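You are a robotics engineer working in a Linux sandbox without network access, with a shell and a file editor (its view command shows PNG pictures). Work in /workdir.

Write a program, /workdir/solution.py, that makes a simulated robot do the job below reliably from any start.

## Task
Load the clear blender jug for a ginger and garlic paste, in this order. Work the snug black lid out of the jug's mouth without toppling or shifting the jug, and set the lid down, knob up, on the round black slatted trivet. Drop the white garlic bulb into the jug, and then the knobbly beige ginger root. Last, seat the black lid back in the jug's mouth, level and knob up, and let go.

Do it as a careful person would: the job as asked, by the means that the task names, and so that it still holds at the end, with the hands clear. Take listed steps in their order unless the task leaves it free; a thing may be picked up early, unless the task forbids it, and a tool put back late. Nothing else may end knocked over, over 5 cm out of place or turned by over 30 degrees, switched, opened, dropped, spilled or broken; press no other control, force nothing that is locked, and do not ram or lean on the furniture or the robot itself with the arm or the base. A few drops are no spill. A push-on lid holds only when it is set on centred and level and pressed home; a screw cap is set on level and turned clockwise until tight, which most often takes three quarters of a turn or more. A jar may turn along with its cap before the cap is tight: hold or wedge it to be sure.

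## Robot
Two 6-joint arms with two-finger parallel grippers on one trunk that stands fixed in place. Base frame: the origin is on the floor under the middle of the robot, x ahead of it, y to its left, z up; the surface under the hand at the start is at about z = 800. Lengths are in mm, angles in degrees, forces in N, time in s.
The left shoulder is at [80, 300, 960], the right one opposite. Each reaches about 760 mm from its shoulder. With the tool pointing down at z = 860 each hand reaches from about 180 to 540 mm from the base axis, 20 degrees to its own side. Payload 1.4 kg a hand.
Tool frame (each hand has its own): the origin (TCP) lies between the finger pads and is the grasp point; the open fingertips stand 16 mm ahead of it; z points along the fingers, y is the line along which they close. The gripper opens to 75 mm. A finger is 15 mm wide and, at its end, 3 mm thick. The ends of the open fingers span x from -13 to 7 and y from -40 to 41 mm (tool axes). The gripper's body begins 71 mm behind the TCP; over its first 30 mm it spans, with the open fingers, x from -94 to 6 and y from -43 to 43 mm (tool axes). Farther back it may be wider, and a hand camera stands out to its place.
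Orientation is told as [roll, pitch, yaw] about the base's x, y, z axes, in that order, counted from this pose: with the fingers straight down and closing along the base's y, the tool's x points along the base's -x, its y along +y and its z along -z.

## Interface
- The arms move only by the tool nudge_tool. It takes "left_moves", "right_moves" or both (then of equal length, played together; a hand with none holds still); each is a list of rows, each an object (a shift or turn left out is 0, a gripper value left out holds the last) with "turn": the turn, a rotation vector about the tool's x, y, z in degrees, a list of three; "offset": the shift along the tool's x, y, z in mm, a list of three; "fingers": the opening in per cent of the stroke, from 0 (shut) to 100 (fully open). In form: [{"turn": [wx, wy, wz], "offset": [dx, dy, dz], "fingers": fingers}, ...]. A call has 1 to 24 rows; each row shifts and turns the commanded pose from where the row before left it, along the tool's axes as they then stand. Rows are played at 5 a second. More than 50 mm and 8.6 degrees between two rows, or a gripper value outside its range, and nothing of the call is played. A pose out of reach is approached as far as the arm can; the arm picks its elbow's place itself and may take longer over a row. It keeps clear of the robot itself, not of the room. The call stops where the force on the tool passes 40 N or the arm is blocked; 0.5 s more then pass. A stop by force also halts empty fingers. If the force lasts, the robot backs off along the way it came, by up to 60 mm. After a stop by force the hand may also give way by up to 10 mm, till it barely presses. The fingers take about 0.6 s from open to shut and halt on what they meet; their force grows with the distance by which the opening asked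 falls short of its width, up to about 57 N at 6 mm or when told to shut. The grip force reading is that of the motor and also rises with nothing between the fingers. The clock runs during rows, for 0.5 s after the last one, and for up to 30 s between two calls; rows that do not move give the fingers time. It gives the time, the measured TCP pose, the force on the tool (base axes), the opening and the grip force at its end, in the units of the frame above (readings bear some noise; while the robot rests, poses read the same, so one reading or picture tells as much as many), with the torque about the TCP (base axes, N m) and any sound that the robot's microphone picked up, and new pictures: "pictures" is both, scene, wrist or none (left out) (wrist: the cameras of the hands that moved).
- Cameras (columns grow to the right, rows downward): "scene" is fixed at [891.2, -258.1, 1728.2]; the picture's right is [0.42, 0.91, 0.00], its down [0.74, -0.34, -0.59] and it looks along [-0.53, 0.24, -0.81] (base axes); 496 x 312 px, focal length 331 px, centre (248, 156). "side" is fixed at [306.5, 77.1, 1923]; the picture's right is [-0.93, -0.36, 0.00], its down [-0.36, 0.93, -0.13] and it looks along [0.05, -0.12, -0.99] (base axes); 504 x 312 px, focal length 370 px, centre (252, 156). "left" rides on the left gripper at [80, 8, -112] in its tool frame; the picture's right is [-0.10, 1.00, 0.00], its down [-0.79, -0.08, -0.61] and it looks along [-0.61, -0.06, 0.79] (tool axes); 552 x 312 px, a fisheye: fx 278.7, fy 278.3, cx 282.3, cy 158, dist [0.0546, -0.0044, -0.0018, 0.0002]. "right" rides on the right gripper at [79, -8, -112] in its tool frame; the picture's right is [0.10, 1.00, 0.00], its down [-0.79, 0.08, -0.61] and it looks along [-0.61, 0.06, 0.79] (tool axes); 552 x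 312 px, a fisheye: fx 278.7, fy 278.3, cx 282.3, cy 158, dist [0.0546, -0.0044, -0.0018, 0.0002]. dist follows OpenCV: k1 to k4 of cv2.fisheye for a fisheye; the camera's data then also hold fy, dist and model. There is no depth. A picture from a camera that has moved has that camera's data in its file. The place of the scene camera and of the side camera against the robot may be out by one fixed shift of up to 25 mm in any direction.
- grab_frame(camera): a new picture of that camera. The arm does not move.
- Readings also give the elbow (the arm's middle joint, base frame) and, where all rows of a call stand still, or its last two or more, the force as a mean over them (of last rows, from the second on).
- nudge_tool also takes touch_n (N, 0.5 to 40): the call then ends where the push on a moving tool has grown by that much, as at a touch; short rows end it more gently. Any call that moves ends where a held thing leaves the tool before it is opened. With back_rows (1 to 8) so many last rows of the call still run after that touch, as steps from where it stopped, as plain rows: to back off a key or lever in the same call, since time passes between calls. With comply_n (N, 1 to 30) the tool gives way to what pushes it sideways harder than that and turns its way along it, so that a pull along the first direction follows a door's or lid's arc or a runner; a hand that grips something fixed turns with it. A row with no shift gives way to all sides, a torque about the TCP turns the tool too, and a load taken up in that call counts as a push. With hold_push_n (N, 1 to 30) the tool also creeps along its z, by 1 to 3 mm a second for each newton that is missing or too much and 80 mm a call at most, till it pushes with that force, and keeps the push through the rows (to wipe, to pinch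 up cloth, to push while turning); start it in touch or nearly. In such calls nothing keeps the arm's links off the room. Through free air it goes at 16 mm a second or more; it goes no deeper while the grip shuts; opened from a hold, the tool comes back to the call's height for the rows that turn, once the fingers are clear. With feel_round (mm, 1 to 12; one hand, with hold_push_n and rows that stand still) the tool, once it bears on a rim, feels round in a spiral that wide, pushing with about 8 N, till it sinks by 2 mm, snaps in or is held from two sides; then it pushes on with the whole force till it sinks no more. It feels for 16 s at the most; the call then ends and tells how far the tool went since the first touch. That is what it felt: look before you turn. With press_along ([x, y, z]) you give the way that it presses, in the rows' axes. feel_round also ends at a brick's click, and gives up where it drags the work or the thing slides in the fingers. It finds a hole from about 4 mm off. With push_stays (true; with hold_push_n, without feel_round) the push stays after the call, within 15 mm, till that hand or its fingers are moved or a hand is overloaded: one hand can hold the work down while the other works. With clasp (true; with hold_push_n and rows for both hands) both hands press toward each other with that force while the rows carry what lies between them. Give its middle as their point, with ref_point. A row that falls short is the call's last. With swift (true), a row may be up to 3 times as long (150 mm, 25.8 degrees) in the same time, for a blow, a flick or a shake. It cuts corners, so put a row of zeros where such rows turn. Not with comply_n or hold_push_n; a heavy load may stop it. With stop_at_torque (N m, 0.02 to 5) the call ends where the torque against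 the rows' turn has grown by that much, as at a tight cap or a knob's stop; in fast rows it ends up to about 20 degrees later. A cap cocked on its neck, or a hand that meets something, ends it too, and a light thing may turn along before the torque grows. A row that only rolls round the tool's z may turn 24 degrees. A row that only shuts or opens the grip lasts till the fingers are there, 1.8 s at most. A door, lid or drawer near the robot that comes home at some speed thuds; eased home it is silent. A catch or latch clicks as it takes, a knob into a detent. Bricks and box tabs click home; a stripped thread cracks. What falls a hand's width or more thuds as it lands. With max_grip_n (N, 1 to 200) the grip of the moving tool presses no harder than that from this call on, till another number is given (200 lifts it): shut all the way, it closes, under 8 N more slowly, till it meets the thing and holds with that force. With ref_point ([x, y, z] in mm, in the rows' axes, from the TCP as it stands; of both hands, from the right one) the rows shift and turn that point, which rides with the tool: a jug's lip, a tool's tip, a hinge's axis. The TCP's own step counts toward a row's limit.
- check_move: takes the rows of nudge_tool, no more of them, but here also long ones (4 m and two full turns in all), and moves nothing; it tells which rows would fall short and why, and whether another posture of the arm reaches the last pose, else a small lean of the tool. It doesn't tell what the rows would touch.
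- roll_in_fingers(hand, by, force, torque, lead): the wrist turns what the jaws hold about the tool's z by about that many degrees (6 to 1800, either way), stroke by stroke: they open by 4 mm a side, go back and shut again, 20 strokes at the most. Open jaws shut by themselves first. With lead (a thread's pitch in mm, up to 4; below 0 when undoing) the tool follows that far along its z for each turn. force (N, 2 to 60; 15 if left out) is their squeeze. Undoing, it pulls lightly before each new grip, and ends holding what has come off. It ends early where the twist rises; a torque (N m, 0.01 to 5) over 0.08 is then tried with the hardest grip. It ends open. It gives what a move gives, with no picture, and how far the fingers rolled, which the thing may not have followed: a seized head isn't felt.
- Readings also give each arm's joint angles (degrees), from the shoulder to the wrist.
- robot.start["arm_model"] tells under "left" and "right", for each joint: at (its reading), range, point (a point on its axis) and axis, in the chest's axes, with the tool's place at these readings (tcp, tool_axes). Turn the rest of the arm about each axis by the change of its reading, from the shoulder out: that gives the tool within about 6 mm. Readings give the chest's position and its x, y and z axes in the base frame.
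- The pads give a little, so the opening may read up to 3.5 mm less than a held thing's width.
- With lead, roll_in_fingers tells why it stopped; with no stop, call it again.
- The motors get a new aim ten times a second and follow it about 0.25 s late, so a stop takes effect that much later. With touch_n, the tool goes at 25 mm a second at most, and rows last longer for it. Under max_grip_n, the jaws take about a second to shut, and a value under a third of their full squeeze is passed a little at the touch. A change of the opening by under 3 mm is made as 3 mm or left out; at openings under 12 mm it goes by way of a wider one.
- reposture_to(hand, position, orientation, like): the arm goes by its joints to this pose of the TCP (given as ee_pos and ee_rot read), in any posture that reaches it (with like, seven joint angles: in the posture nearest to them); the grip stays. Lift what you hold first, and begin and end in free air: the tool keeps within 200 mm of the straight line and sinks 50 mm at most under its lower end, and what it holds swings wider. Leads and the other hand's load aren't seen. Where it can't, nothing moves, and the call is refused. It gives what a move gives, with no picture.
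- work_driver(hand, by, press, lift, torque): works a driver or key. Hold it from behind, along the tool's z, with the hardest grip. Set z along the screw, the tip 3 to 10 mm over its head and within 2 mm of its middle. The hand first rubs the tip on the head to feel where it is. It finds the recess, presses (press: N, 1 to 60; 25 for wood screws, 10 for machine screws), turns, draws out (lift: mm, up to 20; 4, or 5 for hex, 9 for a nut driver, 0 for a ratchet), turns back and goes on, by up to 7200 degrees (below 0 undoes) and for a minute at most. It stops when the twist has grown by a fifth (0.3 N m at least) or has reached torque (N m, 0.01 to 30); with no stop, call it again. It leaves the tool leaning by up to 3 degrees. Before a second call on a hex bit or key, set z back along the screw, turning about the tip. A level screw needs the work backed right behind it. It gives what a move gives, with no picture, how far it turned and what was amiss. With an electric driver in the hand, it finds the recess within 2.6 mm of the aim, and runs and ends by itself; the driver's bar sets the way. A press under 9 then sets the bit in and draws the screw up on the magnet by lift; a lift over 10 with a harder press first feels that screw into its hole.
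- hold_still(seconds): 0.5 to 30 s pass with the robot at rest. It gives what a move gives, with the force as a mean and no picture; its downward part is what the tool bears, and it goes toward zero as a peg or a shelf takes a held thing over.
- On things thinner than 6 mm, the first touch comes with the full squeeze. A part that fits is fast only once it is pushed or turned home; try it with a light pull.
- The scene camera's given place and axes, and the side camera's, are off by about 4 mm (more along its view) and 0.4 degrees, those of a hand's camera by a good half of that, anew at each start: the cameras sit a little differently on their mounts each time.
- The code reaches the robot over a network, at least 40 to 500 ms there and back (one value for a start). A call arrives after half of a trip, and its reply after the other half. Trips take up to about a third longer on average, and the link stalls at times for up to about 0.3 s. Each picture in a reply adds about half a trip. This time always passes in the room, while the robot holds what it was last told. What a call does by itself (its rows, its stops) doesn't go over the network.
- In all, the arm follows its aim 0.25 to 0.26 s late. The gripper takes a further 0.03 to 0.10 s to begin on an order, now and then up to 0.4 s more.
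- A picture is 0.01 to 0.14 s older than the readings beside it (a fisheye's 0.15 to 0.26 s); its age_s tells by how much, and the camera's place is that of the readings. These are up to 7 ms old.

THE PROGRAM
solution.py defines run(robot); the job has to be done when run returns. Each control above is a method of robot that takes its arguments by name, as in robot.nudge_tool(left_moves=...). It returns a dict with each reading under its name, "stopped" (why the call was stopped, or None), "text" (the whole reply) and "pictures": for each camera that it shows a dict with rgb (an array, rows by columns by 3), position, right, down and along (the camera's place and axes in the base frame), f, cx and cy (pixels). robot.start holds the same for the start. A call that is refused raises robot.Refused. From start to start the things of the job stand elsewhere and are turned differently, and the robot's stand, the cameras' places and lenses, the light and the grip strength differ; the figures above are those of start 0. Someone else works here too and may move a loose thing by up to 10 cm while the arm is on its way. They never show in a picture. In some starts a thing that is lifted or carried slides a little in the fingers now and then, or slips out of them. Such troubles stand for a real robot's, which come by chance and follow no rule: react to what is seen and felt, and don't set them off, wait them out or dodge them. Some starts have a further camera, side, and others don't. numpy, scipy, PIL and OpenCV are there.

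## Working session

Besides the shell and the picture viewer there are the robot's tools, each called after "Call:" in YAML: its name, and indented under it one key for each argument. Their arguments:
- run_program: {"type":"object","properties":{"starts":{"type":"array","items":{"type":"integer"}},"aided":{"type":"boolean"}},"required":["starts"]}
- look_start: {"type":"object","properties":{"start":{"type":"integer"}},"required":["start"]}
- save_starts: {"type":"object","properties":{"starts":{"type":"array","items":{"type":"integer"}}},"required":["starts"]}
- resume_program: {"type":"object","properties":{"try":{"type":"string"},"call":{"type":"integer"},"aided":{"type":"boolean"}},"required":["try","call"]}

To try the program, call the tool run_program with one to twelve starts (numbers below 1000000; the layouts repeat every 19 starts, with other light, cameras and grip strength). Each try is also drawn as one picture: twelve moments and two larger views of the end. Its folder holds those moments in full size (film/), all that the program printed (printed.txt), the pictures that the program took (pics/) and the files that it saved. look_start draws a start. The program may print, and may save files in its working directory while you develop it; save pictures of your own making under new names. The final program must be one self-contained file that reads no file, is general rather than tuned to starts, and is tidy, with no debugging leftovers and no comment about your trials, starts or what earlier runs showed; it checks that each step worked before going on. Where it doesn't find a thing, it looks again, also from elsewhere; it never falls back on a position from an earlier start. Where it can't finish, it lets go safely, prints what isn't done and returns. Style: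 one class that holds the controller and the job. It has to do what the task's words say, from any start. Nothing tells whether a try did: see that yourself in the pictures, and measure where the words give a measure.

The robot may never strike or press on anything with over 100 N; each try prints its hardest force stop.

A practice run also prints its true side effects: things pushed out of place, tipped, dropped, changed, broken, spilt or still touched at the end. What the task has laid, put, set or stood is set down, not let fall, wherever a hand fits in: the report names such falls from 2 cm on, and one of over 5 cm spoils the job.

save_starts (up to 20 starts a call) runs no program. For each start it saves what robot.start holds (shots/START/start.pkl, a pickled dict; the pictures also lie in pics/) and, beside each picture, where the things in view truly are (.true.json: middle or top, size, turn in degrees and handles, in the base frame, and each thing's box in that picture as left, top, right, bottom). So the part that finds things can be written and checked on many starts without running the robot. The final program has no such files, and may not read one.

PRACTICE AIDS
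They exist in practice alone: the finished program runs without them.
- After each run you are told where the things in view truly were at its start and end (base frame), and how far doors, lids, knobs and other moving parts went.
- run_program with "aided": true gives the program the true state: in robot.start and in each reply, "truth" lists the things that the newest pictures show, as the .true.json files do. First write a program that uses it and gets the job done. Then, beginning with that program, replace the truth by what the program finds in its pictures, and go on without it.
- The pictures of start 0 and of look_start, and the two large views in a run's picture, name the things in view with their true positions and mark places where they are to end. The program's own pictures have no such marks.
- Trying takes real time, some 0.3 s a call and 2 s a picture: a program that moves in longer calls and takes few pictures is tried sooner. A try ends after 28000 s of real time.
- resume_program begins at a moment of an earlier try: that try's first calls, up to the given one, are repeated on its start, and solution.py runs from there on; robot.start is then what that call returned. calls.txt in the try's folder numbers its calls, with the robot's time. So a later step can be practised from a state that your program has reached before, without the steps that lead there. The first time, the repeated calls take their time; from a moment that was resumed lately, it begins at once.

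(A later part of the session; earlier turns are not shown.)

```bash
cd /workdir && ls runs | tail -8 && ls runs/*021* runs/*022* 2>/dev/null | head -60; for f in $(find runs -path '*02[12]*' -name printed.txt | sort); do echo "== $f"; tail -3 $f; done
```

```text
022_start1022
022_start1023
022_start1024
022_start1025
022_start1026
023_start1018
023_start1025
023_start1026
runs/021_start1007:
calls.txt
film
film.png
pics
printed.txt
solution.py

runs/021_start1008:
calls.txt
film
film.png
pics
printed.txt
solution.py

runs/021_start1009:
calls.txt
film
film.png
pics
printed.txt
solution.py

runs/021_start1010:
calls.txt
film
film.png
pics
printed.txt
solution.py

runs/021_start1011:
calls.txt
film
film.png
pics
printed.txt
solution.py

runs/021_start1012:
calls.txt
film
film.png
pics
printed.txt
solution.py

runs/021_start1013:
calls.txt
film
film.png
pics
printed.txt
solution.py

runs/021_start1014:
calls.txt
film
film.png
== runs/021_start1007/printed.txt
The jug is loaded and closed.
== runs/021_start1008/printed.txt
The jug is loaded and closed.
== runs/021_start1009/printed.txt
The jug is loaded and closed.
== runs/021_start1010/printed.txt
The jug is loaded and closed.
== runs/021_start1011/printed.txt
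The jug is loaded and closed.
== runs/021_start1012/printed.txt
The jug is loaded and closed.
== runs/021_start1013/printed.txt
The jug is loaded and closed.
== runs/021_start1014/printed.txt
The jug is loaded and closed.
== runs/021_start1015/printed.txt
The jug is loaded and closed.
== runs/021_start1016/printed.txt
The jug is loaded and closed.
== runs/022_start1017/printed.txt
The jug is loaded and closed.
== runs/022_start1018/printed.txt
The jug is loaded and closed.
== runs/022_start1019/printed.txt
The jug is loaded and closed.
== runs/022_start1020/printed.txt
The jug is loaded and closed.
== runs/022_start1021/printed.txt
The jug is loaded and closed.
== runs/022_start1022/printed.txt
The jug is loaded and closed.
== runs/022_start1023/printed.txt
The jug is loaded and closed.
== runs/022_start1024/printed.txt
The jug is loaded and closed.
== runs/022_start1025/printed.txt
The jug is loaded and closed.
== runs/022_start1026/printed.txt
The jug is loaded and closed.
```

```bash
cd /workdir && for d in runs/021_* runs/022_*; do cmp -s $d/solution.py solution.py && echo -n "same " || echo -n "DIFF($d) "; done; echo
```

```text
same same same same same same same same same same same same same same same same same same same same 
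```

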